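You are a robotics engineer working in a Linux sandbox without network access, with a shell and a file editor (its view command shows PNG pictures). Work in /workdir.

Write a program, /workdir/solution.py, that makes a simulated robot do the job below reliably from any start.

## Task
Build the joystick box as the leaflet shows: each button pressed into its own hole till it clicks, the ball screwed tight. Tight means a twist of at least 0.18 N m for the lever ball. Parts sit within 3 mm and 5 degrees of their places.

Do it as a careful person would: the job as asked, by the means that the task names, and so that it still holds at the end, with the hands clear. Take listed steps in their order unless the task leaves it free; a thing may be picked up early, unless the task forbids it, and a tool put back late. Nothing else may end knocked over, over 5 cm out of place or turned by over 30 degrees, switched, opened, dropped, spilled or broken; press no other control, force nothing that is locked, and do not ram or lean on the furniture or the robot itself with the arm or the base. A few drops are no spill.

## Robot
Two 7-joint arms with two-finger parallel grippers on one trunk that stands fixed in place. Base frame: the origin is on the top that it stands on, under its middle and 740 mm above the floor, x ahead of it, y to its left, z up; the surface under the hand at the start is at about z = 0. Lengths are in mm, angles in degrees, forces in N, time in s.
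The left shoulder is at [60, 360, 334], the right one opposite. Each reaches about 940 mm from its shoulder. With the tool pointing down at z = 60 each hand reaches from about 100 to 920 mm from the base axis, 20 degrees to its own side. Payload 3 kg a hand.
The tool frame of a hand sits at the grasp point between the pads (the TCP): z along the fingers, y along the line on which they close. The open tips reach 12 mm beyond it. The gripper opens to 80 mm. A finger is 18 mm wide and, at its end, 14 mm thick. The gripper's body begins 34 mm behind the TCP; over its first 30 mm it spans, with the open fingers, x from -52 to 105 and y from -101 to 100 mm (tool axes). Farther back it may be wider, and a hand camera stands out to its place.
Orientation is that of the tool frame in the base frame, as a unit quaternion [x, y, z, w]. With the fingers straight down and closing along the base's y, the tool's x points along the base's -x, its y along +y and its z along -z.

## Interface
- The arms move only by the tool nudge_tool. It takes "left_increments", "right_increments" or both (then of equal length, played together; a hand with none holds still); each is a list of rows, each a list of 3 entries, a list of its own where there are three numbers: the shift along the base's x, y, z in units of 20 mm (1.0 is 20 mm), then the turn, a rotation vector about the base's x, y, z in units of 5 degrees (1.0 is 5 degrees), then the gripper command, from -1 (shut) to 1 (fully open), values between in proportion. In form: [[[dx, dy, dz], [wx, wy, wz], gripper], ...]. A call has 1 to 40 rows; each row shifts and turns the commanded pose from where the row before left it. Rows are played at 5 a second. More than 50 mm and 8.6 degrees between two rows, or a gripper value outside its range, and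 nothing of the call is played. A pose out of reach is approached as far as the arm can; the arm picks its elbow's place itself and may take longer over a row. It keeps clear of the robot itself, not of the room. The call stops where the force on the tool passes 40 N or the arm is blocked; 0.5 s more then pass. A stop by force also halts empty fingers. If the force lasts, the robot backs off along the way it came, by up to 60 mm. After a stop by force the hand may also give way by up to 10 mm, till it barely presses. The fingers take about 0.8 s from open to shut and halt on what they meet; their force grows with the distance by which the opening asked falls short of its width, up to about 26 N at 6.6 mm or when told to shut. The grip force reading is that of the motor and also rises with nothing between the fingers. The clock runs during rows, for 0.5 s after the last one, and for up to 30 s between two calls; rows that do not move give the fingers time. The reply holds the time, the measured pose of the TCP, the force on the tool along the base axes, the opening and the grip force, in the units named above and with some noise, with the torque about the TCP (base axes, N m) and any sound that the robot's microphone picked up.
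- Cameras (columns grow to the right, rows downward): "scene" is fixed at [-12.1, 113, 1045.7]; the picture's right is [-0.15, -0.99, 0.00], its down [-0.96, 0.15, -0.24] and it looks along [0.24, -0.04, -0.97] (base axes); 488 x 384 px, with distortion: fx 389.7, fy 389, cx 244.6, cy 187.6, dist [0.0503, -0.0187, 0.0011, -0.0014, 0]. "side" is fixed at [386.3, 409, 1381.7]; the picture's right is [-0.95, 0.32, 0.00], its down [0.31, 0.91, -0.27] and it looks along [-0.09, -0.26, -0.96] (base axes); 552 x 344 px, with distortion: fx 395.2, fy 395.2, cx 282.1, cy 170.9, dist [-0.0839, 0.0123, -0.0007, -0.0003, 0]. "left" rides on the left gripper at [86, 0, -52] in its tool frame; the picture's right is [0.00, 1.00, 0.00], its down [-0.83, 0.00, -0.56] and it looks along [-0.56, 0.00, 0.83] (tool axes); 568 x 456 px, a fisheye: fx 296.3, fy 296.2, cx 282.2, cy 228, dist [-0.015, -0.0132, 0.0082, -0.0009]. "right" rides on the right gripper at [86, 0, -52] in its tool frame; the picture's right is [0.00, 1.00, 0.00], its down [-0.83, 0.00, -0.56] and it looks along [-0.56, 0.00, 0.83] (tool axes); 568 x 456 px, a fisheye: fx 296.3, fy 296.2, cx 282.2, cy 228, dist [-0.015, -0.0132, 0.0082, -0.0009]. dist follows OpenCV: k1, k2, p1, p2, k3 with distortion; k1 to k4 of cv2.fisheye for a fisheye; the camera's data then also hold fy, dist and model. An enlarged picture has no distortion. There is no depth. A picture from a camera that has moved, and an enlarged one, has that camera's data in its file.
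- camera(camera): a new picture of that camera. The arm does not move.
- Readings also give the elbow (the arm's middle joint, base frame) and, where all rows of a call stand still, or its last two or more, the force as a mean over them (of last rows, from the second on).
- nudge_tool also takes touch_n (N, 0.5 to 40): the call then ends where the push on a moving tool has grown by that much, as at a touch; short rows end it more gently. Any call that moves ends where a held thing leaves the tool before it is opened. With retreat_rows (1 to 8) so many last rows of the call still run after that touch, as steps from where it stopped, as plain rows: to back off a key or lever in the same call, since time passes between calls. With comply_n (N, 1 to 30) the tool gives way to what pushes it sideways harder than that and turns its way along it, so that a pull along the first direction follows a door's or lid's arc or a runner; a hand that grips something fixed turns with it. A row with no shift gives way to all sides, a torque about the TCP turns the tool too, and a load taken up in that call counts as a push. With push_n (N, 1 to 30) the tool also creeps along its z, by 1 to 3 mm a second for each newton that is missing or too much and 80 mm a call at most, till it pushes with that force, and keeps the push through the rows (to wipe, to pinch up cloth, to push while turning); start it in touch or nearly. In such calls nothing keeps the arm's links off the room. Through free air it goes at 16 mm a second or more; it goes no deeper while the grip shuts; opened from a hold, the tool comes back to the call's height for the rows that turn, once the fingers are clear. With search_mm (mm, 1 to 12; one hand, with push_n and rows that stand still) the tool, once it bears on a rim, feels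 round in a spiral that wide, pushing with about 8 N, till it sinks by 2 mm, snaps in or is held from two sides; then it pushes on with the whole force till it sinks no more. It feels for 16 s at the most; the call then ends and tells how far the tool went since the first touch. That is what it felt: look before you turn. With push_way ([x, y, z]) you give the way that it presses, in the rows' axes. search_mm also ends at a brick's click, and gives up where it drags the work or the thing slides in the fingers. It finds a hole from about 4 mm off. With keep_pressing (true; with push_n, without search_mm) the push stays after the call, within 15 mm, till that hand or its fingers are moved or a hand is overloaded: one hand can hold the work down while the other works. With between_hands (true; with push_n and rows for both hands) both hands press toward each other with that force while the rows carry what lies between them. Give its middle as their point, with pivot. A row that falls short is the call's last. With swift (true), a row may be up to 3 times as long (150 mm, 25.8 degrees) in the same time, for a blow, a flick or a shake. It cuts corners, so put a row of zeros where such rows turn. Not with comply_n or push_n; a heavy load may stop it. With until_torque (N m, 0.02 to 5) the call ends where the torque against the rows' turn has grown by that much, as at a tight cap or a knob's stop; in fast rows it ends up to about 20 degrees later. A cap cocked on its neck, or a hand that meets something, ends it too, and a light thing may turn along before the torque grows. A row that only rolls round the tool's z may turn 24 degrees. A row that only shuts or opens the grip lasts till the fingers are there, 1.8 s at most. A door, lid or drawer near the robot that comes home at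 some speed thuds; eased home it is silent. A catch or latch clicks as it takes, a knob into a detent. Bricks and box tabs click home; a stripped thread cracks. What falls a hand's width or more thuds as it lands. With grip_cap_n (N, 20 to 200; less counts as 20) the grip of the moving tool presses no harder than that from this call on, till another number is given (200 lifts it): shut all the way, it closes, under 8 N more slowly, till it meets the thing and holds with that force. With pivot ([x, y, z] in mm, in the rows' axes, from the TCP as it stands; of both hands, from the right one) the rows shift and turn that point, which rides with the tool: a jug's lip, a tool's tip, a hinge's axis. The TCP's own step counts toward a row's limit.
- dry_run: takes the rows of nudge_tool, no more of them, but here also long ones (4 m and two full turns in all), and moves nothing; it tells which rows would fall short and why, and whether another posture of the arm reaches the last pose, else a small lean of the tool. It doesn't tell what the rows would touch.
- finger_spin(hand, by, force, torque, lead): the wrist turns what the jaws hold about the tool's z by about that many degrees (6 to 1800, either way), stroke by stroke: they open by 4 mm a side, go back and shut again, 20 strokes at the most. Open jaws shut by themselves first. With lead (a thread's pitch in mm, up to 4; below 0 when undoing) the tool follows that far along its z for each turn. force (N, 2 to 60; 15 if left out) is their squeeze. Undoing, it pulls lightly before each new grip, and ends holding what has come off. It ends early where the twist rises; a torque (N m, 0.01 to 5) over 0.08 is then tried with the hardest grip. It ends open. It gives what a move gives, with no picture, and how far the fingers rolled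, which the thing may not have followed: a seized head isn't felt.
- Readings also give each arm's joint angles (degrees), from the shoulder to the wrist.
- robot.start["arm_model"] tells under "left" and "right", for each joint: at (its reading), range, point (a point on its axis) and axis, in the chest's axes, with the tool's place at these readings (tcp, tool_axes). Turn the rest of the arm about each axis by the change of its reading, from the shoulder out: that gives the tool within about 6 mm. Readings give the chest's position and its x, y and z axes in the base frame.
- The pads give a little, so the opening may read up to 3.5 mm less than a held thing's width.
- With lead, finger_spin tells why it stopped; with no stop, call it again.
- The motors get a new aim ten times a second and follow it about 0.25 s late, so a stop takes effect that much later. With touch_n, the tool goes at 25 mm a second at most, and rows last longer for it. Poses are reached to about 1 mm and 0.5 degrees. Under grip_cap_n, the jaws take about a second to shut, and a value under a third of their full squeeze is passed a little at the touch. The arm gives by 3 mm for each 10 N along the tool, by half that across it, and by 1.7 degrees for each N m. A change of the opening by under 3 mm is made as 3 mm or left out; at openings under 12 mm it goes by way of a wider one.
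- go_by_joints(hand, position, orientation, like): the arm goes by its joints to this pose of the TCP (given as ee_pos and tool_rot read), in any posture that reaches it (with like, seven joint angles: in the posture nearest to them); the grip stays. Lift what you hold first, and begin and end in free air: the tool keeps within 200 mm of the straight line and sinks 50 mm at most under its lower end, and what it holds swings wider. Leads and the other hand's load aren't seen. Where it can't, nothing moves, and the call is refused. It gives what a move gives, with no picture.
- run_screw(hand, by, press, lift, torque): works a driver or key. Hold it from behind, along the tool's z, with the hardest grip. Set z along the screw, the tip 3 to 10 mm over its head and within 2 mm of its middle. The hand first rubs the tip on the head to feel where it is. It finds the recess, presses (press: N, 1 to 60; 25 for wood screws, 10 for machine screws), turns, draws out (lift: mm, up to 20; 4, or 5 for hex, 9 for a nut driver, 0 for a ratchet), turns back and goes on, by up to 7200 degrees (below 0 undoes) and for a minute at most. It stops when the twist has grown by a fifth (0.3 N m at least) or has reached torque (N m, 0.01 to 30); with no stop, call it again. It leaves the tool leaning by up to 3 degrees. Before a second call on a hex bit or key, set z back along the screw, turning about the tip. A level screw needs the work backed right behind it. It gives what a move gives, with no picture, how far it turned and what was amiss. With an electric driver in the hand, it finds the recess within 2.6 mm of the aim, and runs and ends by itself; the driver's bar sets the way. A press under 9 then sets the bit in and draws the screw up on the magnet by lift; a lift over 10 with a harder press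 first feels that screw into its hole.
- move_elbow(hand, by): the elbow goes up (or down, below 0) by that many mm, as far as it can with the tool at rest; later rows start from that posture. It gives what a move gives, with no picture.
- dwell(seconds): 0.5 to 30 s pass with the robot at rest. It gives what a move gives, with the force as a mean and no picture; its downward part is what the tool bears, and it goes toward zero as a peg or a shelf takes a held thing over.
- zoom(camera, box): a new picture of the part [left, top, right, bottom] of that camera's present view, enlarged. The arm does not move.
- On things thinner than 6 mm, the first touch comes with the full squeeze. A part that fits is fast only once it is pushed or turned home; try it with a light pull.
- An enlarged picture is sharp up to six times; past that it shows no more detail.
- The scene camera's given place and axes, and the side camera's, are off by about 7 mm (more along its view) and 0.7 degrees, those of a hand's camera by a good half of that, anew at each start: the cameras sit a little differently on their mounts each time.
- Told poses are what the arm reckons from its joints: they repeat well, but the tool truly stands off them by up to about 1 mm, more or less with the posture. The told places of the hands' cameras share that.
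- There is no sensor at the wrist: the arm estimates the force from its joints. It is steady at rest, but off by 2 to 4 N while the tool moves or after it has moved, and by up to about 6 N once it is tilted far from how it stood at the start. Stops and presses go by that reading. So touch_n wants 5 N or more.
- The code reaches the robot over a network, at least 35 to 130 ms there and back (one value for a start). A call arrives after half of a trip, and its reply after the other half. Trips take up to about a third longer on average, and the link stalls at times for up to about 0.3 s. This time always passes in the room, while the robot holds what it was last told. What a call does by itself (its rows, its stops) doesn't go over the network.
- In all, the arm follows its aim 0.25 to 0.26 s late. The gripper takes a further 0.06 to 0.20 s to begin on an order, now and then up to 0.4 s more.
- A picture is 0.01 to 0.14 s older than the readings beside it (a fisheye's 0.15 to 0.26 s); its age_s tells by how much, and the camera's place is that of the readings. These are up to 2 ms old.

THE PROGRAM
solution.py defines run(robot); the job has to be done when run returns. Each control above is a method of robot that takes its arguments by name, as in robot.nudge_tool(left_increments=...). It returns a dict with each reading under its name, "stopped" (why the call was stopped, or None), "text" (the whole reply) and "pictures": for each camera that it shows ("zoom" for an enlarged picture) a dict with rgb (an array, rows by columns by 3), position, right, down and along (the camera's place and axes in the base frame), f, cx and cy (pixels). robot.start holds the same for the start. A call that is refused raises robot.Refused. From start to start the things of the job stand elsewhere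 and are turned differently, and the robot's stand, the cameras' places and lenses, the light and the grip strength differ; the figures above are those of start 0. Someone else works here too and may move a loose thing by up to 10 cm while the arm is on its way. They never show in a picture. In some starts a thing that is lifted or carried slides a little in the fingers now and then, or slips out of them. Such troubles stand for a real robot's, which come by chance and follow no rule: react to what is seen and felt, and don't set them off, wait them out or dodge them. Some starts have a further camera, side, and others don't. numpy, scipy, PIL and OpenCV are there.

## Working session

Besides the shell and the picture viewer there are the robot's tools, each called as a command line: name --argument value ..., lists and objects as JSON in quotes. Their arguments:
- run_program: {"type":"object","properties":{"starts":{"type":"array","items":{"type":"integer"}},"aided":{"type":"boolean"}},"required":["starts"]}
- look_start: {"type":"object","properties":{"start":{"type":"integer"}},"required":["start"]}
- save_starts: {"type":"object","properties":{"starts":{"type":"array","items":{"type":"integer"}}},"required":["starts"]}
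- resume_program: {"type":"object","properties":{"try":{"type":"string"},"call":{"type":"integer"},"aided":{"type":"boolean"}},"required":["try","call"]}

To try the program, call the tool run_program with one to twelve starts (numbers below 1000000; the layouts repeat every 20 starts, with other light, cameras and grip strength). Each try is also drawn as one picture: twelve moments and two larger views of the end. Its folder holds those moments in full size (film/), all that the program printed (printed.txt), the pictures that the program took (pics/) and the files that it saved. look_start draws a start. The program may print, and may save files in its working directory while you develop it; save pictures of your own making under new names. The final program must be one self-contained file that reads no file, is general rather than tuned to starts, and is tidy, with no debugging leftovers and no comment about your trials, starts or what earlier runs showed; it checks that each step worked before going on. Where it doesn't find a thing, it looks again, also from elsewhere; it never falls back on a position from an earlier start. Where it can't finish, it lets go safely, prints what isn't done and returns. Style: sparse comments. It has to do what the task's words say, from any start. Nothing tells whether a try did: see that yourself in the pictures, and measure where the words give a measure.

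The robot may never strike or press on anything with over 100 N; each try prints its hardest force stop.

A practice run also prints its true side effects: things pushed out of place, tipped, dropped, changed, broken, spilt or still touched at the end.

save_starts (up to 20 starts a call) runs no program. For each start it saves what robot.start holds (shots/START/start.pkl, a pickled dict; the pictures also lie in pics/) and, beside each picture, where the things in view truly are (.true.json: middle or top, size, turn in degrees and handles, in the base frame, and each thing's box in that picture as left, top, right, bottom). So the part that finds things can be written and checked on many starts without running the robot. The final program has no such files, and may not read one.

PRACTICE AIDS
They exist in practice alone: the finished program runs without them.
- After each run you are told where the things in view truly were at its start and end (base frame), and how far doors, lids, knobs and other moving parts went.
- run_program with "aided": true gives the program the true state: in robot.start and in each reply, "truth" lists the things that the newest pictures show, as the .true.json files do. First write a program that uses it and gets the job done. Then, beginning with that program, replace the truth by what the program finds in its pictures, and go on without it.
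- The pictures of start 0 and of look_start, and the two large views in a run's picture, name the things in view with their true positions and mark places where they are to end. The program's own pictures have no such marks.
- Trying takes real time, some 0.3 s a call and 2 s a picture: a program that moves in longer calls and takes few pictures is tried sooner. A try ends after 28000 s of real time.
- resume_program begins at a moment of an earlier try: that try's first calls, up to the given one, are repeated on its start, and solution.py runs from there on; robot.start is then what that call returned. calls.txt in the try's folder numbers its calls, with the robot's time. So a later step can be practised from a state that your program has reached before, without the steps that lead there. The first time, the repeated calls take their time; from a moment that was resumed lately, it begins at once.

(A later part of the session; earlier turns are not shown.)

```bash
cd /workdir; grep -h "ELBOW" runs/018_start0/printed.txt | cut -c1-120 | head -20; echo; grep -h "ELBOW\|blocked\|PICKED\|SET" runs/018_start5/printed.txt | cut -c1-170 | head -24; grep -n -i "wall\|shelf\|cabinet" my/alltruth.txt | head -3
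```

```text
[69 99] PICKED teal right w 26.7 lean -0 yaw 18
[96 136] PICKED purple right w 26.7 lean -0 yaw 82
[127 181] PICKED red left w 32.7 lean -85 yaw -174
[129 187]     ELBOW left [205.9  70.1 368. ] wall 621 off [31.7 12.9 -9.7]
[130 189]     ELBOW left [201.8  66.2 338.8] wall 617 off [26.8 11.6 -8.7]
[131 190]     ELBOW left [200.  65. 331.] wall 616 off [24.6 10.5 -8. ]
[132 191]     ELBOW left [200.  65. 331.] wall 616 off [24.6 10.5 -7.9]
[133 194]     ELBOW left [206.9  71.8 378. ] wall 623 off [32.2 13.1 -8.4]
[133 194] SET DOWN [ 335.3 -383.5   88.1]
[140 206]     ELBOW right [ 213.9 -460.   604. ] wall 91 off [ -11.  -113.   -11.6]
[141 208]     ELBOW right [ 213.9 -460.   604. ] wall 91 off [ -10.9 -113.1  -11.6]
[142 210] PICKED red right w 32.7 lean 110 yaw 19
[145 214]     ELBOW right [ 193.9 -449.   617.9] wall 102 off [ -10.6 -103.    -8.7]
[146 215]     ELBOW right [ 201.9 -457.1  611.9] wall 94 off [ -12.3 -112.2   -9.6]
[147 217]     ELBOW right [ 201.9 -457.1  611.9] wall 94 off [ -12.3 -111.9   -9.7]
[148 219] SET DOWN [ 332.3 -370.9   79.5]
[152 222]     ELBOW right [ 198.1 -449.   615.9] wall 102 off [  -7.1 -106.5  -10.1]
[153 224]      nudge_tool {'touch_n': 10} [308.5, -381.2, 27.2] F [2.2, -0.6, -0.1] w 45.9 None stopped in row 6 (right hand): the arm was blocked (forearm on something o
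[153 224]     ELBOW right [ 208.  -459.9  607.1] wall 91 off [ -10.6 -119.   -11.8]
[154 225]     ELBOW right [ 208.  -459.9  607.1] wall 91 off [ -10.6 -119.   -11.8]
[180 260]     ELBOW right [ 199.  -457.1  612.8] wall 94 off [  -7.2 -114.4  -12.7]
[181 261]      nudge_tool {'touch_n': 10} [315.2, -379.6, 36.7] F [1.6, -2.1, 0.5] w 45.9 None stopped in row 3 (right hand): the arm was blocked (forearm on something ou
[181 261]     ELBOW right [ 202.1 -460.   610.9] wall 91 off [  -8.8 -118.1  -12.2]
[182 262]     ELBOW right [ 202.1 -460.   610.9] wall 91 off [  -8.8 -118.1  -12.2]
```

View /workdir/runs/018_start0/film.png

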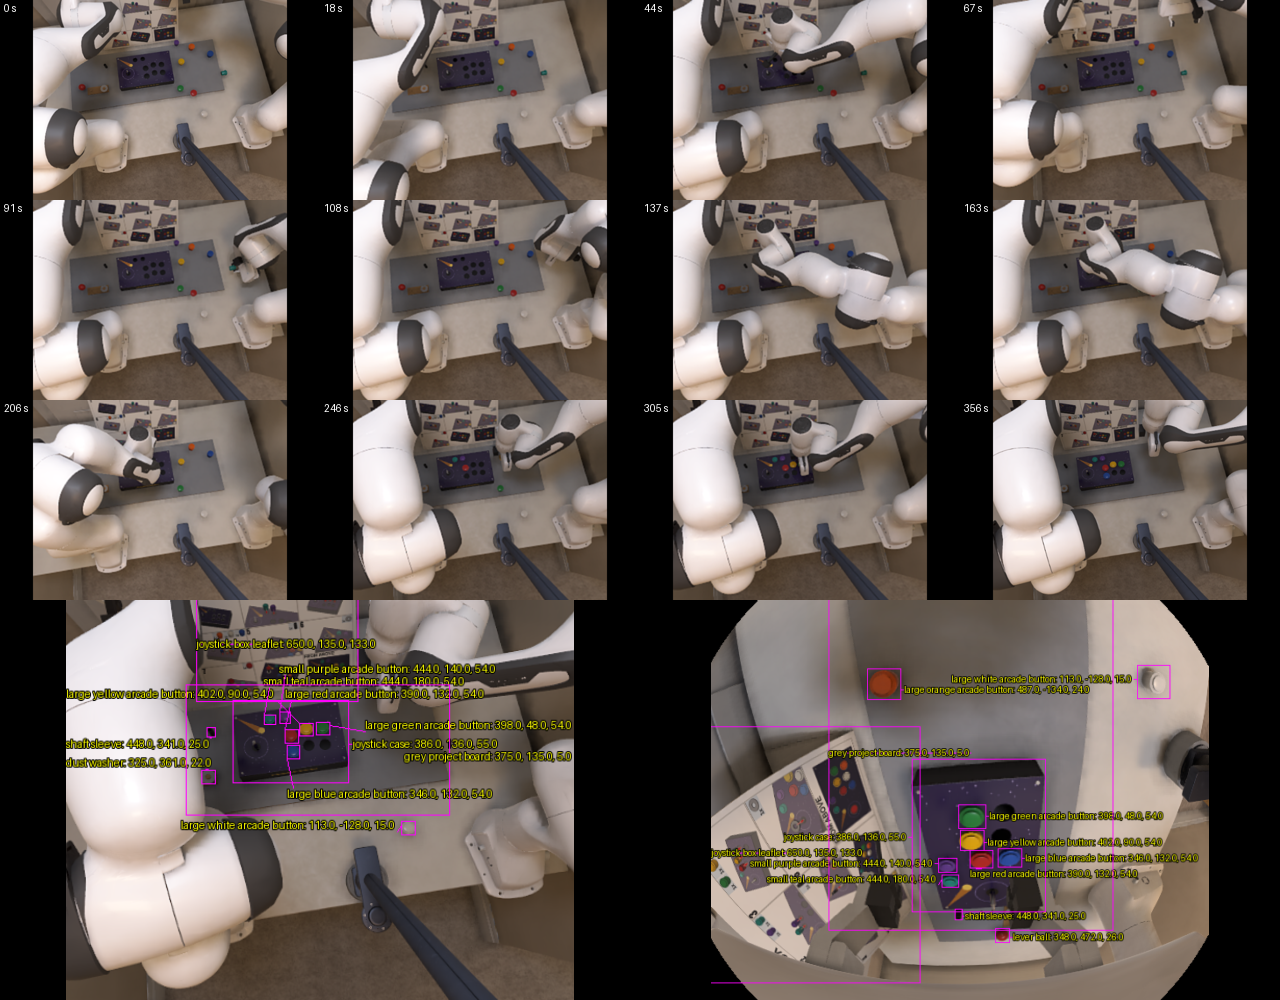

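```bash
cd /workdir && wc -l src/*.py my/*.py && cat src/a_head.py src/b_shapes.py
```

```text
    90 src/a_head.py
   145 src/b_shapes.py
   189 src/c_view.py
   281 src/d_scene.py
   120 src/e_arm.py
   175 src/f_plan.py
   364 src/g_job.py
    46 my/base.py
     6 my/build.py
    49 my/casefit.py
  1364 my/core.py
    18 my/ds.py
    30 my/geo.py
    80 my/log.py
    27 my/meas.py
    15 my/mont.py
    24 my/o1.py
    10 my/o10.py
    32 my/o11.py
    12 my/o12.py
    16 my/o13.py
    26 my/o2.py
    25 my/o3.py
    17 my/o4.py
    22 my/o5.py
    10 my/o6.py
    19 my/o7.py
     8 my/o8.py
    13 my/o9.py
    12 my/p1.py
    21 my/rec.py
    11 my/showdry.py
     4 my/sub.py
    46 my/t_collect.py
    12 my/tab.py
     6 my/truth.py
  3345 total
"""Assembles the joystick box: eight buttons, then sleeve, dust washer and lever ball."""
from contextlib import suppress
from dataclasses import dataclass
from functools import lru_cache
from itertools import islice, product

import cv2
import numpy as np
from scipy.ndimage import gaussian_filter1d
from scipy.spatial.transform import Rotation

UP = np.array([0.0, 0.0, 1.0])
TOOL_DOWN = np.diag([-1.0, 1.0, -1.0])
CAMERA_PLACE = np.array([86.0, 0.0, -52.0])
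CAMERA_AXES = np.array([[0, 1, 0], [-0.8267, 0, -0.5626], [-0.5626, 0, 0.8267]]).T

# The kit, in mm. Places on the case are from the middle of its top.
BOARD_TOP, CASE_TOP = 9.0, 59.0
BOARD_HALF, CASE_HALF = np.array([150.0, 400.0]), np.array([85.0, 140.0])
SHAFT, SHAFT_HEIGHT = np.array([-12.0, 88.0, 0.0]), 41.0
HOLES = {"teal": (58, 44), "purple": (58, 4),
         "red": (4, -4), "yellow": (16, -46), "green": (12, -88),
         "blue": (-40, -4), "white": (-28, -46), "orange": (-32, -88)}
SMALL_BUTTONS = ("teal", "purple")
STEPS = [*HOLES, "sleeve", "washer", "ball"]


class Trouble(Exception):
    """A step did not go as planned."""


def unit(v):
    return v / (np.linalg.norm(v, axis=-1, keepdims=True) + 1e-12)


def turn(vector):
    return Rotation.from_rotvec(vector, degrees=True).as_matrix()


def turn_between(first, second):
    return Rotation.from_matrix(second @ first.T).as_rotvec(degrees=True)


def angle(a, b):
    return np.degrees(np.arccos(np.clip(unit(a) @ unit(b), -1, 1)))


def swing(a, b):
    """Rotation vector of the shortest turn from direction a to direction b."""
    return unit(np.cross(a, b)) * angle(a, b)


def wrap(degrees):
    return (degrees + 180) % 360 - 180


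def heading(v):
    return np.degrees(np.arctan2(v[1], v[0]))


def tool_axes(yaw, pitch=0.0):
    return turn(UP * yaw) @ turn([0, pitch, 0]) @ TOOL_DOWN


@dataclass
class Pose:
    p: np.ndarray
    R: np.ndarray

    def __matmul__(self, other):
        return Pose(self.out(other.p), self.R @ other.R)

    def inverse(self):
        return Pose(-self.p @ self.R, self.R.T)

    def out(self, points):
        return np.asarray(points) @ self.R.T + self.p

    def into(self, points):
        return (np.asarray(points) - self.p) @ self.R

    def shifted(self, shift):
        return Pose(self.p + shift, self.R)

    def nudged(self, change):
        return Pose(self.p + change[:3], turn(change[3:]) @ self.R)

    @property
    def axis(self):
        return self.R[:, 2]


def circle(centre, radius, count):
    """Points and tangents of a circle about the z axis."""
    a = np.linspace(0, 2 * np.pi, count, endpoint=False)
    radial = np.c_[np.cos(a), np.sin(a), 0 * a]
    return np.hstack([centre + radius * radial, np.cross(UP, radial)])


def segment(start, end, spacing):
    start, end = np.asarray(start, float), np.asarray(end, float)
    count = max(1, round(np.linalg.norm(end - start) / spacing))
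    points = start + (np.arange(count)[:, None] + 0.5) / count * (end - start)
    return np.hstack([points, np.tile(unit(end - start), (count, 1))])


def rectangle(half, spacing, middle=(0, 0)):
    corners = np.array([[1, 1, 0], [-1, 1, 0], [-1, -1, 0], [1, -1, 0]]) * [*half, 0] + [*middle, 0]
    return np.vstack([segment(corners[i - 1], corners[i], spacing) for i in range(4)])


def box_gap(points, low, high):
    beyond = np.maximum(np.subtract(low, points), points - high)
    return np.linalg.norm(np.maximum(beyond, 0), axis=-1) + np.minimum(beyond.max(-1), 0)


def cylinder_gap(points, radius, low, high):
    flat = np.stack([np.hypot(points[..., 0], points[..., 1]), points[..., 2]], -1)
    return box_gap(flat, [-radius, low], [radius, high])


def box_hides(frame, low, high, eye, points):
    eye = frame.into(eye)
    ray = frame.into(points) - eye + 1e-9
    a, b = (low - eye) / ray, (high - eye) / ray
    enter, leave = np.minimum(a, b).max(-1), np.maximum(a, b).min(-1)
    return (enter < leave) & (enter < 1) & (leave > 0)


class Turned:
    """A part that is round about its z axis, given as (height, radius) corners from foot to top."""

    def __init__(self, corners, bore=0.0, creases=(0, 1)):
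        self.corners = np.array(corners, float)
        self.half_height = self.corners[-1, 0] / 2
        self.corners[:, 0] -= self.half_height
        self.radius, self.bore = self.corners[:, 1].max(), bore
        self.half_size = np.array([self.radius, self.radius, self.half_height])
        closed = np.vstack([[-self.half_height, 0], self.corners, [self.half_height, 0]])
        normals = np.diff(closed, axis=0)[:, ::-1] * [-1, 1]
        self.rims = [(circle(UP * z, r, max(24, round(2.5 * r))), None if i in creases else normals[i:i + 2])
                     for i, (z, r) in enumerate(self.corners)]
        self.rims += [(circle(UP * z, bore, 24), None) for z in self.corners[[0, -1], 0] if bore]
        levels = np.r_[self.corners[:, 0], np.linspace(-self.half_height, self.half_height, 7)[1:-1]]
        self.skin = np.vstack([circle(UP * z, np.interp(z, *self.corners.T), 24) for z in levels])[:, :3]

    def contours(self, eye):
        lines = []
        for rim, normals in self.rims:
            if normals is not None:
                sight = eye - rim[:, :3]
                facing = np.c_[sight[:, 2], (sight * np.cross(rim[:, 3:], UP)).sum(1)] @ normals.T
                rim = rim[facing.prod(1) < 0]
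            lines.append(rim)
        for (z0, r0), (z1, r1) in zip(self.corners, self.corners[1:]):
            if r0 == r1 < np.hypot(*eye[:2]):
                aside = np.degrees(np.arccos(r0 / np.hypot(*eye[:2])))
                for bearing in heading(eye) + np.array([aside, -aside]):
                    point = turn(UP * bearing)[:, 0] * r0
                    lines.append(segment(point + UP * z0, point + UP * z1, 2))
        return lines

    def outline(self, eye):
        """The edges seen from eye, as points and tangents."""
        edges = np.vstack(self.contours(eye))
        points = edges[:, None, :3]
        probes = points + unit(eye - points) * np.geomspace(0.5, 45, 22)[:, None]
        r = np.hypot(probes[..., 0], probes[..., 1])
        solid = (r < np.interp(probes[..., 2], *self.corners.T, left=0, right=0) - 0.12) & (r > self.bore + 0.12)
        return edges[~solid.any(1)]


class Ball(Turned):
    """A sphere with a flat foot and a threaded hole in it."""

    def __init__(self, radius, foot):
        z = np.linspace(-foot, radius, 12)
        super().__init__(np.c_[z + foot, np.sqrt(radius ** 2 - z ** 2)])
        self.middle = UP * (foot - self.half_height)
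        self.radius = radius

    def contours(self, eye):
        sight = eye - self.middle
        back = self.radius ** 2 / np.linalg.norm(sight)
        ring = circle(UP * back, np.sqrt(self.radius ** 2 - back ** 2), 90)
        facing = turn(swing(UP, sight))
        ring = np.hstack([ring[:, :3] @ facing.T + self.middle, ring[:, 3:] @ facing.T])
        foot = [circle(-UP * self.half_height, r, 16) for r in (self.corners[0, 1], 3) if eye[2] < -self.half_height]
        return [ring[ring[:, 2] > -self.half_height], *foot]


def button(hole):
    body, flange, cap = hole - 0.3, hole + 1.9, hole - 2.7
    return Turned([(0, body - 1.2), (2, body), (20, body), (20.01, flange), (25.4, flange), (26.1, flange - 0.6),
                   (26.11, cap), (28.2, cap), (29.3, cap - 1.1), (30, 1)], creases=(0, 2, 3, 6))


def hole_radius(name):
    return 12.0 if name in SMALL_BUTTONS else 15.0


SHAPES = {name: button(hole_radius(name)) for name in HOLES}
SHAPES["sleeve"] = Turned([(0, 7), (32, 7)], bore=5)
SHAPES["washer"] = Turned([(0, 18.85), (2, 18.85)], bore=7.65)
SHAPES["ball"] = Ball(17.5, 15.5)

BADGE, BADGE_RADIUS = np.array([31.5, 68.7, 0.0]), 8.6
LEAFLET_SLOPE, LEAFLET_LENGTH, LEAFLET_HALF_WIDTH = turn([0, -60, 0]), 308.0, 210.5
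PANEL_MIDDLE, PANEL_HALF = (51.0, -135.2), np.array([34.2, 56.8])


def case_edges(filled=()):
    holes = [circle(np.r_[place, 0], hole_radius(name), 32) for name, place in HOLES.items()
             if name not in filled]
    return np.vstack([rectangle(CASE_HALF, 5), circle(BADGE, BADGE_RADIUS, 32), *holes])


def on_leaflet(edges):
    """From the sheet's plane (x up the slope, y across) to the frame at the leaflet's foot."""
    return (edges.reshape(-1, 3) @ LEAFLET_SLOPE.T).reshape(edges.shape)


def hand_boxes(opening):
    """The hand in the tool frame: two pads, their stems, the body and the camera."""
    half = opening / 2
    finger = [((-9, half, -9), (9, half + 14, 12)), ((-10, half + 2, -20), (10, half + 26, -4)),
              ((-10, half + 12, -34), (10, half + 40, -14))]
    boxes = [(np.minimum(np.multiply(a, m), np.multiply(b, m)), np.maximum(np.multiply(a, m), np.multiply(b, m)))
             for a, b in finger for m in ((1, 1, 1), (1, -1, 1))]
    body = [((-24, -102, -110), (24, 102, -34)), ((-32, -60, -105), (32, 60, -50)),
            ((-52, -20, -86), (-24, 20, -43))]
    return boxes + [tuple(np.array(box, float)) for box in body]


CAMERA_BOXES = [((68, -16, -72), (105, 16, -34)), ((24, -12, -90), (80, 12, -60))]
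```

```bash
cd /workdir && cat src/c_view.py src/d_scene.py
```

```text
def tones(light):
    """Brightness and two colour differences, with colour counting for more than shade."""
    mix = np.float32([[0.33, 0.33, 0.33], [1.2, -1.2, 0], [0, -1.2, 1.2]])
    return (light + 0.001) ** 0.35 @ mix.T


class View:
    """A picture of a hand camera, with the pose of the tool that carried it."""

    def __init__(self, picture, tcp, mount, opening):
        self.rgb = picture["rgb"]
        self.light = cv2.GaussianBlur((self.rgb / np.float32(255)) ** 2.2, (0, 0), 0.9)
        self.focal = np.array([picture["f"], picture.get("fy", picture["f"])])
        self.centre = np.array([picture["cx"], picture["cy"]])
        self.dist = picture["dist"] if picture.get("model") == "fisheye" else None
        told = np.array([picture["right"], picture["down"], picture["along"]]).T
        self.tool = Pose(tcp, Rotation.from_matrix(told @ CAMERA_AXES.T).as_matrix())
        self.screens = [(self.tool, low - 0.7, high + 0.7) for low, high in hand_boxes(opening)]
        self.set_mount(mount)

    def set_mount(self, mount):
        self.eye = self.tool @ Pose(CAMERA_PLACE, CAMERA_AXES).nudged(mount)

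    def project(self, points):
        q = self.eye.into(points)
        if self.dist is None:
            flat = q[..., :2] / np.maximum(q[..., 2:], 1e-3)
        else:
            r = np.linalg.norm(q[..., :2], axis=-1, keepdims=True) + 1e-9
            theta = np.minimum(np.arctan2(r, q[..., 2:]), 1.4)
            bend = 1 + sum(k * theta ** (2 * i + 2) for i, k in enumerate(self.dist))
            flat = q[..., :2] / r * theta * bend
        return flat * self.focal + self.centre

    def scale(self, point):
        """Pixels to the millimetre at a point."""
        depth = self.eye.into(point)
        return self.focal[0] / max(depth[2] if self.dist is None else np.linalg.norm(depth), 1)

    def sees(self, points, screens=()):
        pixels, size = self.project(points), np.array(self.rgb.shape[1::-1])
        seen = np.all((pixels >= 3) & (pixels <= size - 4), axis=-1)
        if self.dist is not None:
            seen &= np.linalg.norm(pixels - self.centre, axis=-1) < 0.51 * size[0]
        for screen in (*self.screens, *screens):
            seen &= ~box_hides(*screen, self.eye.p, points)
        return seen

    def sample(self, pixels):
        pixels = pixels.astype(np.float32)
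        return cv2.remap(self.light, pixels[..., 0], pixels[..., 1], cv2.INTER_LINEAR,
                         borderMode=cv2.BORDER_REPLICATE)

    def colours(self, points):
        return self.sample(self.project(points)) ** (1 / 2.2)

    def edges_near(self, points, tangents, reach):
        """The strongest edge within reach mm across each point: pixel, normal and a weight from 0 to 1."""
        pixels = self.project(points)
        along = unit(self.project(points + 0.05 * tangents) - pixels)
        normal = np.c_[along[:, 1], -along[:, 0]]
        span = max(1.5, reach * self.scale(points.mean(0)))
        steps = np.arange(-np.ceil(span) - 3, np.ceil(span) + 3.1, 0.5)
        line = pixels[:, None] + normal[:, None] * steps[:, None]
        lines = np.array([self.sample(line + along[:, None] * side) for side in (-3, -1, 1, 3)])
        profile = lines.mean(0)
        slopes = gaussian_filter1d(tones(lines), 1.5, axis=2, order=1)
        slope = np.linalg.norm(slopes.mean(0), axis=-1)
        grain = np.sqrt(slopes.var(0).sum(-1).mean(1, keepdims=True))
        inner = slope[:, 1:-1]
        peaks = (inner >= slope[:, :-2]) & (inner >= slope[:, 2:]) & (np.abs(steps[1:-1]) <= span)
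        strength = peaks * inner ** 4 / (inner ** 4 + (1.8 * grain) ** 4 + 0.002 ** 4)
        best = (strength * inner ** 0.5 * np.exp(-(steps[1:-1] / span) ** 2)).argmax(1)
        # Blur mixes light, so an edge is placed in linear light.
        rise = (gaussian_filter1d(profile, 1.0, axis=1, order=1) ** 2).sum(-1) ** 2 + 1e-30
        offset = steps[best + 1]
        for _ in range(2):
            pull = rise * np.exp(-((steps - offset[:, None]) / 1.5) ** 2)
            offset = np.clip(pull @ steps / pull.sum(1), steps[best + 1] - 1.5, steps[best + 1] + 1.5)
        return pixels + normal * offset[:, None], normal, strength[np.arange(len(best)), best]


class Match:
    """Edges of a model, paired with those found in a view."""

    def __init__(self, view, pose, edges, reach, screens=()):
        seen = view.sees(pose.out(edges[:, :3]), screens)
        self.view, self.points, self.share = view, edges[seen, :3], seen.mean()
        self.found, self.normal, self.weight = np.zeros((0, 2)), np.zeros((0, 2)), np.zeros(0)
        self.scale = view.scale(pose.p)
        if seen.any():
            self.found, self.normal, self.weight = view.edges_near(
                pose.out(self.points), edges[seen, 3:] @ pose.R.T, reach)

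    def misses(self, pose):
        """How far each edge lies off, in mm."""
        return ((self.view.project(pose.out(self.points)) - self.found) * self.normal).sum(1) / self.scale

    def support(self, pose, within):
        return (self.weight * np.exp(-(self.misses(pose) / within) ** 2)).sum() / (len(self.weight) + 8)


def robust_step(misses, weight, doubts, x, reach):
    """Moves x so that the misses shrink, outliers aside, and the doubts (in sigmas) stay small."""
    def both(x):
        return np.concatenate([misses(x), doubts(x)])

    value = both(x)
    slopes = np.array([both(x + 0.02 * e) - value for e in np.eye(len(x))]).T / 0.02
    step, count = np.zeros(len(x)), len(weight)
    for _ in range(6):
        left = (value + slopes @ step)[:count]
        trust = weight / (1 + (3 * left / reach) ** 2) ** 2 / (0.3 + reach / 2) ** 2
        weighted = slopes.T * np.r_[trust, np.ones(len(value) - count)]
        step = np.linalg.solve(weighted @ slopes + 1e-4 * np.eye(len(x)), -weighted @ value)
    return x + step


def level_pose(x):
    return Pose(np.array(x[:3], float), turn(UP * x[3]))


def fit_level(views, edges, pose, reaches, screens=(), leeway=0.3):
    """Fits a flat model that lies level, about at the given height. Gives its pose and the support for it."""
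    x = np.r_[pose.p, heading(pose.R[:, 0])]
    for reach in reaches:
        matches = [Match(view, level_pose(x), edges, reach, screens) for view in views]
        x = robust_step(lambda x: np.concatenate([m.misses(level_pose(x)) for m in matches]),
                        np.concatenate([m.weight for m in matches]),
                        lambda x: [(x[2] - pose.p[2]) / leeway], x, reach)
    return level_pose(x), max(m.support(level_pose(x), reaches[-1]) for m in matches)


def ground_grid(height, step):
    x, y = np.meshgrid(np.arange(0, 700, step), np.arange(-700, 800, step), indexing="ij")
    return np.stack([x, y, np.full(x.shape, height)], -1).astype(float)


def find_case(view, filled=(), leeway=0.3):
    """Matches a sketch of the case's top at every heading and fits the best guesses."""
    step, half = 4, 44
    grid = ground_grid(CASE_TOP, step)
    seen = view.sees(grid)
    colour = view.colours(grid)
    colour /= np.median(colour[seen], axis=0)
    darkness = 1 - np.minimum(colour.mean(-1), 1)
    violet = np.clip((colour[..., 2] - colour[..., 1]) / (colour.mean(-1) + 0.1), -0.5, 0.3)
    image = np.dstack([darkness, 2 * violet]) * seen[..., None]
    image = cv2.copyMakeBorder(image.astype(np.float32), *[half] * 4, cv2.BORDER_CONSTANT)
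    span = np.arange(-half, half + 1) * step
    flat = np.dstack(np.meshgrid(span, span, indexing="ij"))
    guesses = []
    for yaw in range(-90, 90, 4):
        outside = box_gap(flat @ turn(UP * yaw)[:2, :2], -CASE_HALF, CASE_HALF)
        sketch = 1.0 * ((outside > -40) & (outside < 0)) - 1.3 * ((outside >= 0) & (outside < 22))
        score = cv2.matchTemplate(image, np.dstack([sketch] * 2).astype(np.float32), cv2.TM_CCORR)
        guesses.append((score.max(), yaw, grid[np.unravel_index(score.argmax(), score.shape)]))
    guesses.sort(key=lambda guess: -guess[0])
    fits = [fit_level([view], case_edges(filled), Pose(place, turn(UP * (yaw + flip))),
                      (14, 10, 6, 4, 2.5, 2), leeway=leeway)
            for _, yaw, place in guesses[:3] for flip in (0, 180)]
    return max(fits, key=lambda fit: fit[1])


def fit_mount(views):
    """Finds how a camera sits on its hand, from views of the case from several sides."""
    for view in views:
        view.set_mount(np.zeros(6))
    seen = [find_case(view, leeway=10)[0] for view in views]
    system = np.vstack([*(np.hstack([np.eye(3), -view.tool.R]) for view in views), np.eye(6)[2]])
    start = np.linalg.lstsq(system, np.r_[np.concatenate([case.p for case in seen]), CASE_TOP])[0]
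    x = np.r_[start[:3], heading(seen[0].R[:, 0]), start[3:], np.zeros(3)]

    def mounted(x):
        for view in views:
            view.set_mount(x[4:])
        return level_pose(x)

    def misses(x):
        pose = mounted(x)
        return np.concatenate([m.misses(pose) for m in matches])

    for reach in (8, 5, 3, 2, 1.2, 1.0):
        matches = [Match(view, mounted(x), case_edges(), reach) for view in views]
        x = robust_step(misses, np.concatenate([m.weight for m in matches]),
                        lambda x: np.r_[(x[2] - CASE_TOP) / 0.3, x[4:7] / 10, x[7:]], x, reach)
    return x[4:], mounted(x), [m.support(level_pose(x), 1.0) for m in matches]


ORIGIN = Pose(np.zeros(3), np.eye(3))
SHOULDERS = {"left": np.array([60.0, 360.0, 334.0]), "right": np.array([60.0, -360.0, 334.0])}
TABLE_HALF_WIDTH, WASHER_REST = 636.0, 21.0
HUES = {"red": (-15, 10), "ball": (-15, 10), "orange": (10, 25), "wood": (25, 38), "yellow": (38, 65),
        "green": (95, 155), "teal": (155, 203), "blue": (205, 240), "purple": (242, 300)}
LOOKALIKES = {"red": "ball", "ball": "red", "white": "washer", "washer": "white"}


class Scene:
    """What is known of the workplace."""

    def __init__(self):
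        self.case = self.board = self.leaflet = self.rest = None
        self.loose = {}
        self.fitted = []

    def seat(self, name):
        """Where a part's middle belongs."""
        if name in HOLES:
            return self.case.out([*HOLES[name], -5.0])
        above = 32.0 if name == "ball" else 0.0
        return self.case.out(SHAFT + UP * (above + SHAPES[name].half_height))

    def floor_gap(self, points):
        gaps = [points[..., 2], box_gap(self.board.into(points), [*-BOARD_HALF, -30], [*BOARD_HALF, 0])]
        if self.rest is not None:
            frame, half = self.rest
            gaps.append(box_gap(frame.into(points), [*-half, 0], [*half, 14]))
        return np.min(gaps, axis=0)

    def leaflet_gap(self, points):
        return box_gap(self.leaflet.into(points) @ LEAFLET_SLOPE, [0, -LEAFLET_HALF_WIDTH, -300],
                       [LEAFLET_LENGTH, LEAFLET_HALF_WIDTH, 0])

    def ground_gap(self, points):
        return np.minimum(self.floor_gap(points), self.leaflet_gap(points))

    def floor(self, points):
        return BOARD_TOP * np.all(np.abs(self.board.into(points)[..., :2]) < BOARD_HALF, axis=-1)

    def is_flat(self, near, radius):
        ring = circle(near, radius, 16)[:, :3]
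        ring[:, 2] = self.floor(ring) + 5
        return np.ptp(ring[:, 2]) == 0 and self.ground_gap(ring).min() > 4.9

    def is_over_rest(self, point):
        return self.rest is not None and np.all(np.abs(self.rest[0].into(point)[:2]) < self.rest[1] + [25, 0])

    def gap(self, points, without=None):
        """How far each point is from all that stands on the table, and from the walls."""
        on_case = self.case.into(points)
        lever = (18, 0, 66) if "ball" in self.fitted else (7, 0, SHAFT_HEIGHT)
        gaps = [self.leaflet_gap(points),
                TABLE_HALF_WIDTH - np.abs(self.board.into(points)[..., 1]),
                box_gap(on_case, [*-CASE_HALF, -60], [*CASE_HALF, 0]),
                cylinder_gap(on_case - SHAFT, *lever),
                box_gap(points, [-60, -50, 0], [60, 50, 2000]),
                box_gap(points, [0, -30, 60], [85, 30, 170])]
        if self.rest is not None and without != "washer":
            frame, half = self.rest
            gaps.append(box_gap(frame.into(points), [-half[0], -8, 0], [half[0], 8, 25]))
        placed = {name: Pose(self.seat(name), np.eye(3)) for name in self.fitted if name in HOLES}
        for name, pose in {**self.loose, **placed}.items():
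            if name != without:
                shape = SHAPES[name]
                gaps.append(cylinder_gap(pose.into(points), shape.radius, -shape.half_height, shape.half_height))
        return np.min(gaps, axis=0)

    def can_rest(self, name, pose):
        shape = SHAPES[name]
        if abs(pose.axis[2]) > 0.999:
            foot = self.ground_gap(pose.out(shape.skin * [0.8, 0.8, 1])).min()
            below = self.ground_gap(pose.p - UP * (shape.half_height - 4))
            return foot > -2 and (below < 6 or name == "washer")
        return pose.axis[2] < 0.3 or (pose.axis[2] < 0.97 and not self.is_flat(pose.p, shape.radius + 4))

    def screens(self):
        return [(self.case, np.r_[-CASE_HALF, -50], np.r_[CASE_HALF, -0.1])]

    def resting(self, name, near, sight, axis):
        """The pose of a part with this axis that rests on the ground, on the line of sight through near."""
        pose = Pose(near, turn(swing(UP, axis + [1e-6, 0, 0])))
        for _ in range(4):
            pose = pose.shifted(-sight / sight[2] * self.ground_gap(pose.out(SHAPES[name].skin)).min())
        return pose


def find_board(views, scene):
    start = Pose(np.r_[scene.case.p[:2], BOARD_TOP], scene.case.R)
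    return fit_level(views, rectangle(BOARD_HALF, 12), start, (40, 20, 10, 5, 3, 2), scene.screens())


def find_leaflet(views, case):
    """Finds the leaflet by the dark panel in its lower right corner."""
    inner, outer = (on_leaflet(rectangle(PANEL_HALF + rim, 12, PANEL_MIDDLE))[:, :3] for rim in (-4, 4))
    x, y = np.meshgrid(np.arange(100, 330, 4), np.arange(-300, 300, 4), indexing="ij")
    feet = np.c_[x.ravel(), y.ravel(), np.zeros(x.size)] + [*case.p[:2], 0]
    score = 0
    for view in views:
        dark, light = (view.colours(feet[:, None] + ring).mean(-1) for ring in (inner, outer))
        contrast = 1 - np.percentile(dark, 75, axis=1) / (np.percentile(light, 25, axis=1) + 0.01)
        score = score + np.maximum(contrast, 0) * view.sees(feet + inner.mean(0))
    sheet = rectangle((150.5, LEAFLET_HALF_WIDTH), 10, (156.5, 0))
    edges = on_leaflet(np.vstack([rectangle(PANEL_HALF, 3, PANEL_MIDDLE), sheet]))
    return fit_level(views, edges, Pose(feet[score.argmax()], np.eye(3)), (8, 6, 4, 3, 2))


def hue_and_saturation(colours):
    hsv = cv2.cvtColor(np.ascontiguousarray(colours, np.float32), cv2.COLOR_RGB2HSV)
    return (hsv[..., 0] + 40) % 360 - 40, hsv[..., 1], hsv[..., 2]


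def has_colour(name, colours):
    """Which of these white-balanced colours suit a part."""
    hue, saturation, value = hue_and_saturation(colours)
    if name in HUES:
        return (hue > HUES[name][0]) & (hue < HUES[name][1]) & (saturation > 0.28)
    return value < 0.55 if name == "sleeve" else (saturation < 0.3) & (value > 0.45)


def disc(radius):
    return cv2.getStructuringElement(cv2.MORPH_ELLIPSE, (2 * radius + 1,) * 2)


class GroundMap:
    """A wide view laid out on the table, to spot the loose parts in."""
    STEP = 2

    def __init__(self, view, scene):
        self.grid = grid = ground_grid(20, self.STEP)
        sheet = Pose(scene.leaflet.p, scene.leaflet.R @ LEAFLET_SLOPE)
        screens = [(scene.case, np.r_[-CASE_HALF - 5, -52], np.r_[CASE_HALF + 5, 3]),
                   (scene.case, SHAFT - [19, 19, 0], SHAFT + [19, 19, 66]),
                   (sheet, np.array([8, -216, -300]), np.array([320, 216, 2])),
                   (ORIGIN, np.array([-60, -58, 0]), np.array([58, 58, 80])),
                   (ORIGIN, np.array([-60, -36, 60]), np.array([92, 36, 175]))]
        for shoulder in SHOULDERS.values():
            base = Pose(shoulder * [1, 1, 0], np.eye(3))
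            screens += [(base, np.array([-160, -104, 0]), np.array([45, 104, 30])),
                        (base, np.array([-160, -72, 0]), np.array([78, 72, 400]))]
        on_board = scene.board.into(grid)[..., :2]
        self.open = view.sees(grid, screens) & (np.abs(on_board[..., 1]) < TABLE_HALF_WIDTH - 25)
        self.open &= on_board[..., 0] < 340
        colours = view.colours(grid)
        self.white = np.median(colours[self.open], axis=0) if self.open.any() else np.ones(3)
        self.colours = colours / self.white
        self.steepness = unit(view.eye.p - grid)[..., 2]

    def likelihood(self, name):
        if name in HUES:
            return (has_colour(name, self.colours) & self.open).astype(np.float32)
        _, saturation, value = hue_and_saturation(self.colours)
        if name == "sleeve":
            around = cv2.morphologyEx(value, cv2.MORPH_CLOSE, disc(9))
            return np.clip(2 - 2.5 * value / (around + 0.01), 0, 1) * (saturation < 0.45) * self.open
        other = cv2.dilate(((saturation > 0.55) | (value < 0.3) | ~self.open).astype(np.uint8), disc(3))
        slope = np.dstack(np.gradient(cv2.GaussianBlur(np.log(value + 0.05), (0, 0), 0.8)))
        slope *= ((other == 0) & (saturation < 0.3))[..., None] / np.hypot(0.03, np.linalg.norm(slope, axis=-1))[..., None]
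        xx, xy, yy = (cv2.GaussianBlur(slope[..., i] * slope[..., j], (0, 0), 5) for i, j in ((0, 0), (0, 1), (1, 1)))
        return 2.5 * (xx + yy - np.hypot(xx - yy, 2 * xy))

    def spots(self, name, steepness):
        """The likeliest places of a part among those seen at least that steeply."""
        radius = round(SHAPES[name].radius / self.STEP)
        kernel = disc(radius).astype(np.float32)
        score = cv2.filter2D(self.likelihood(name).astype(np.float32), -1, kernel / kernel.sum())
        score = cv2.GaussianBlur(score, (0, 0), radius / 3) * self.steepness ** 2
        spots = []
        while len(spots) < 4 and score.max() > (0.25 if name in ("white", "washer") else 0.12):
            row, column = np.unravel_index(score.argmax(), score.shape)
            spots.append((self.steepness[row, column], self.grid[row, column]))
            cv2.circle(score, (int(column), int(row)), 15, 0, -1)
        return [spot for seen, spot in spots if seen >= steepness]

    def find_rest(self):
        """The wooden rest of the washer, as a frame and half sizes."""
        wood = cv2.morphologyEx(self.likelihood("wood").astype(np.uint8), cv2.MORPH_CLOSE, disc(8))
        for contour in cv2.findContours(wood, cv2.RETR_EXTERNAL, cv2.CHAIN_APPROX_SIMPLE)[0]:
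            flat = self.grid[contour[:, 0, 1], contour[:, 0, 0], :2].astype(np.float32)
            middle, size, yaw = cv2.minAreaRect(flat)
            if 30 < min(size) < 55 and 55 < max(size) < 130:
                return Pose(np.r_[middle, 0], turn(UP * (yaw + 90 * (size[0] < size[1])))), np.sort(size)[::-1] / 2 + 2
        return None


def fit_part(view, name, start, reaches, doubts, screens=()):
    """Fits a part's outline to a view. Gives its pose and the support for it."""
    x = np.zeros(6)
    for reach in reaches:
        pose = start.nudged(x)
        match = Match(view, pose, SHAPES[name].outline(pose.into(view.eye.p)), reach, screens)
        x = robust_step(lambda x: match.misses(start.nudged(x)), match.weight,
                        lambda x: np.r_[doubts(start.nudged(x)), x[3:] @ start.axis, x[:3] / 30], x, reach)
    pose = start.nudged(x)
    return pose, match.support(pose, max(0.4, 1.6 / match.scale)) * min(1, match.share / 0.5)


def rough_scores(view, name, poses, reach, screens=()):
    """Slides the outline of each pose over the picture. Gives the best score and place of each."""
    if not poses:
        return []
    scale = view.scale(poses[0].p)
    image = cv2.GaussianBlur(tones(view.light), (0, 0), max(0.5, 0.35 * scale))
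    slopes = np.stack(np.gradient(image, axis=(1, 0)), -1) * scale
    span = np.arange(-reach, reach + 0.1, 1.0)
    moves = np.stack(np.meshgrid(span, span), -1).reshape(-1, 2) @ view.eye.R[:, :2].T
    sight = poses[0].p - view.eye.p
    moves -= moves[:, 2:] * sight / sight[2]
    results = []
    for pose in poses:
        edges = SHAPES[name].outline(pose.into(view.eye.p))
        edges = edges[view.sees(pose.out(edges[:, :3]), screens)]
        points = pose.out(edges[:, :3])
        pixels = view.project(points)
        along = unit(view.project(points + 0.05 * edges[:, 3:] @ pose.R.T) - pixels)
        at = pixels + (view.project(pose.p + moves) - view.project(pose.p))[:, None]
        at = np.clip(np.round(at).astype(int), 0, np.array(image.shape[1::-1]) - 1)
        slope = slopes[at[..., 1], at[..., 0]]
        across = ((slope[..., 0] * along[:, 1:] - slope[..., 1] * along[:, :1]) ** 2).sum(-1)
        score = (across ** 2 / ((slope ** 2).sum((-1, -2)) + 1e-9) / (across + 0.05 ** 2)).sum(1) / (len(edges) + 30)
        results.append((score.max(), pose.shifted(moves[score.argmax()])))
    return sorted(results, key=lambda result: -result[0])


def tilted(tilt, bearing):
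    return turn(UP * bearing) @ turn([0, tilt, 0]) @ UP


def colour_share(view, name, pose, white):
    """How much of what should show a part's colour does so."""
    shape = SHAPES[name]
    points = shape.skin * 0.85
    coloured = points[:, 2] > 4 if name in HOLES else np.ones(len(points), bool)
    if name in HOLES and unit(view.eye.p - pose.p) @ pose.axis < -0.5:
        points, coloured, name = points[points[:, 2] < -12] * 0.7, slice(None), "white"
    points = pose.out(points[coloured])
    points = points[view.sees(points)]
    return has_colour(name, view.colours(points[None]) / white).mean() if len(points) else 0.0


def resting_poses(scene, name, near, sight):
    """The ways in which a part can rest on the line of sight through near."""
    shape = SHAPES[name]
    flat = scene.is_flat(near, shape.radius + 15)
    bases = [scene.floor(near)] if flat else [0, BOARD_TOP]
    if name == "washer" and (scene.rest is None or scene.is_over_rest(near)):
        bases = [WASHER_REST] + bases * (scene.rest is None)
    level = [Pose(near + sight / sight[2] * (base + shape.half_height - near[2]), turn([flip, 0, 0]))
             for base in bases for flip in ((0, 180) if name in HOLES else (0,))]
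    tilts = {"ball": [], "washer": [], "sleeve": [90]}.get(name, [83])
    if not flat and name != "ball":
        tilts += [22] if name == "washer" else [22, 65]
    return level, [scene.resting(name, near, sight, tilted(tilt, bearing))
                   for tilt in tilts for bearing in range(0, 360, 12)]


def examine(view, scene, name, near, white, reach=9, like=None):
    """The pose of a loose part that lies about at near, and the support for it."""
    shape = SHAPES[name]
    level, leaning = ([], []) if like else resting_poses(scene, name, near, unit(near - view.eye.p))
    starts = [like] if like else level
    starts = [pose for _, pose in rough_scores(view, name, starts, reach, scene.screens())]
    starts += [pose for _, pose in rough_scores(view, name, leaning, reach, scene.screens())[:4]]
    fits = [(0, starts[0])]
    for start in starts:
        is_level, flat = abs(start.axis[2]) > 0.999, scene.is_flat(start.p, shape.radius + 4)

        def doubts(pose):
            if is_level:
                return np.r_[(pose.p[2] - start.p[2]) / 0.3, (pose.axis - start.axis) / 0.005]
            return np.r_[scene.ground_gap(pose.out(shape.skin)).min() / 0.3,
                         (pose.axis - start.axis) / [0.2, 0.2, 0.01 if flat else 0.1]]

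        pose, support = fit_part(view, name, start, (2.5, 2, 1.5, 1, 0.7), doubts, scene.screens())
        support *= min(1, 0.5 + colour_share(view, name, pose, white))
        if scene.can_rest(name, pose):
            fits.append((support + (0.05 * pose.axis[2] if is_level else 0), pose))
    support, pose = max(fits, key=lambda fit: fit[0])
    return pose, support
```

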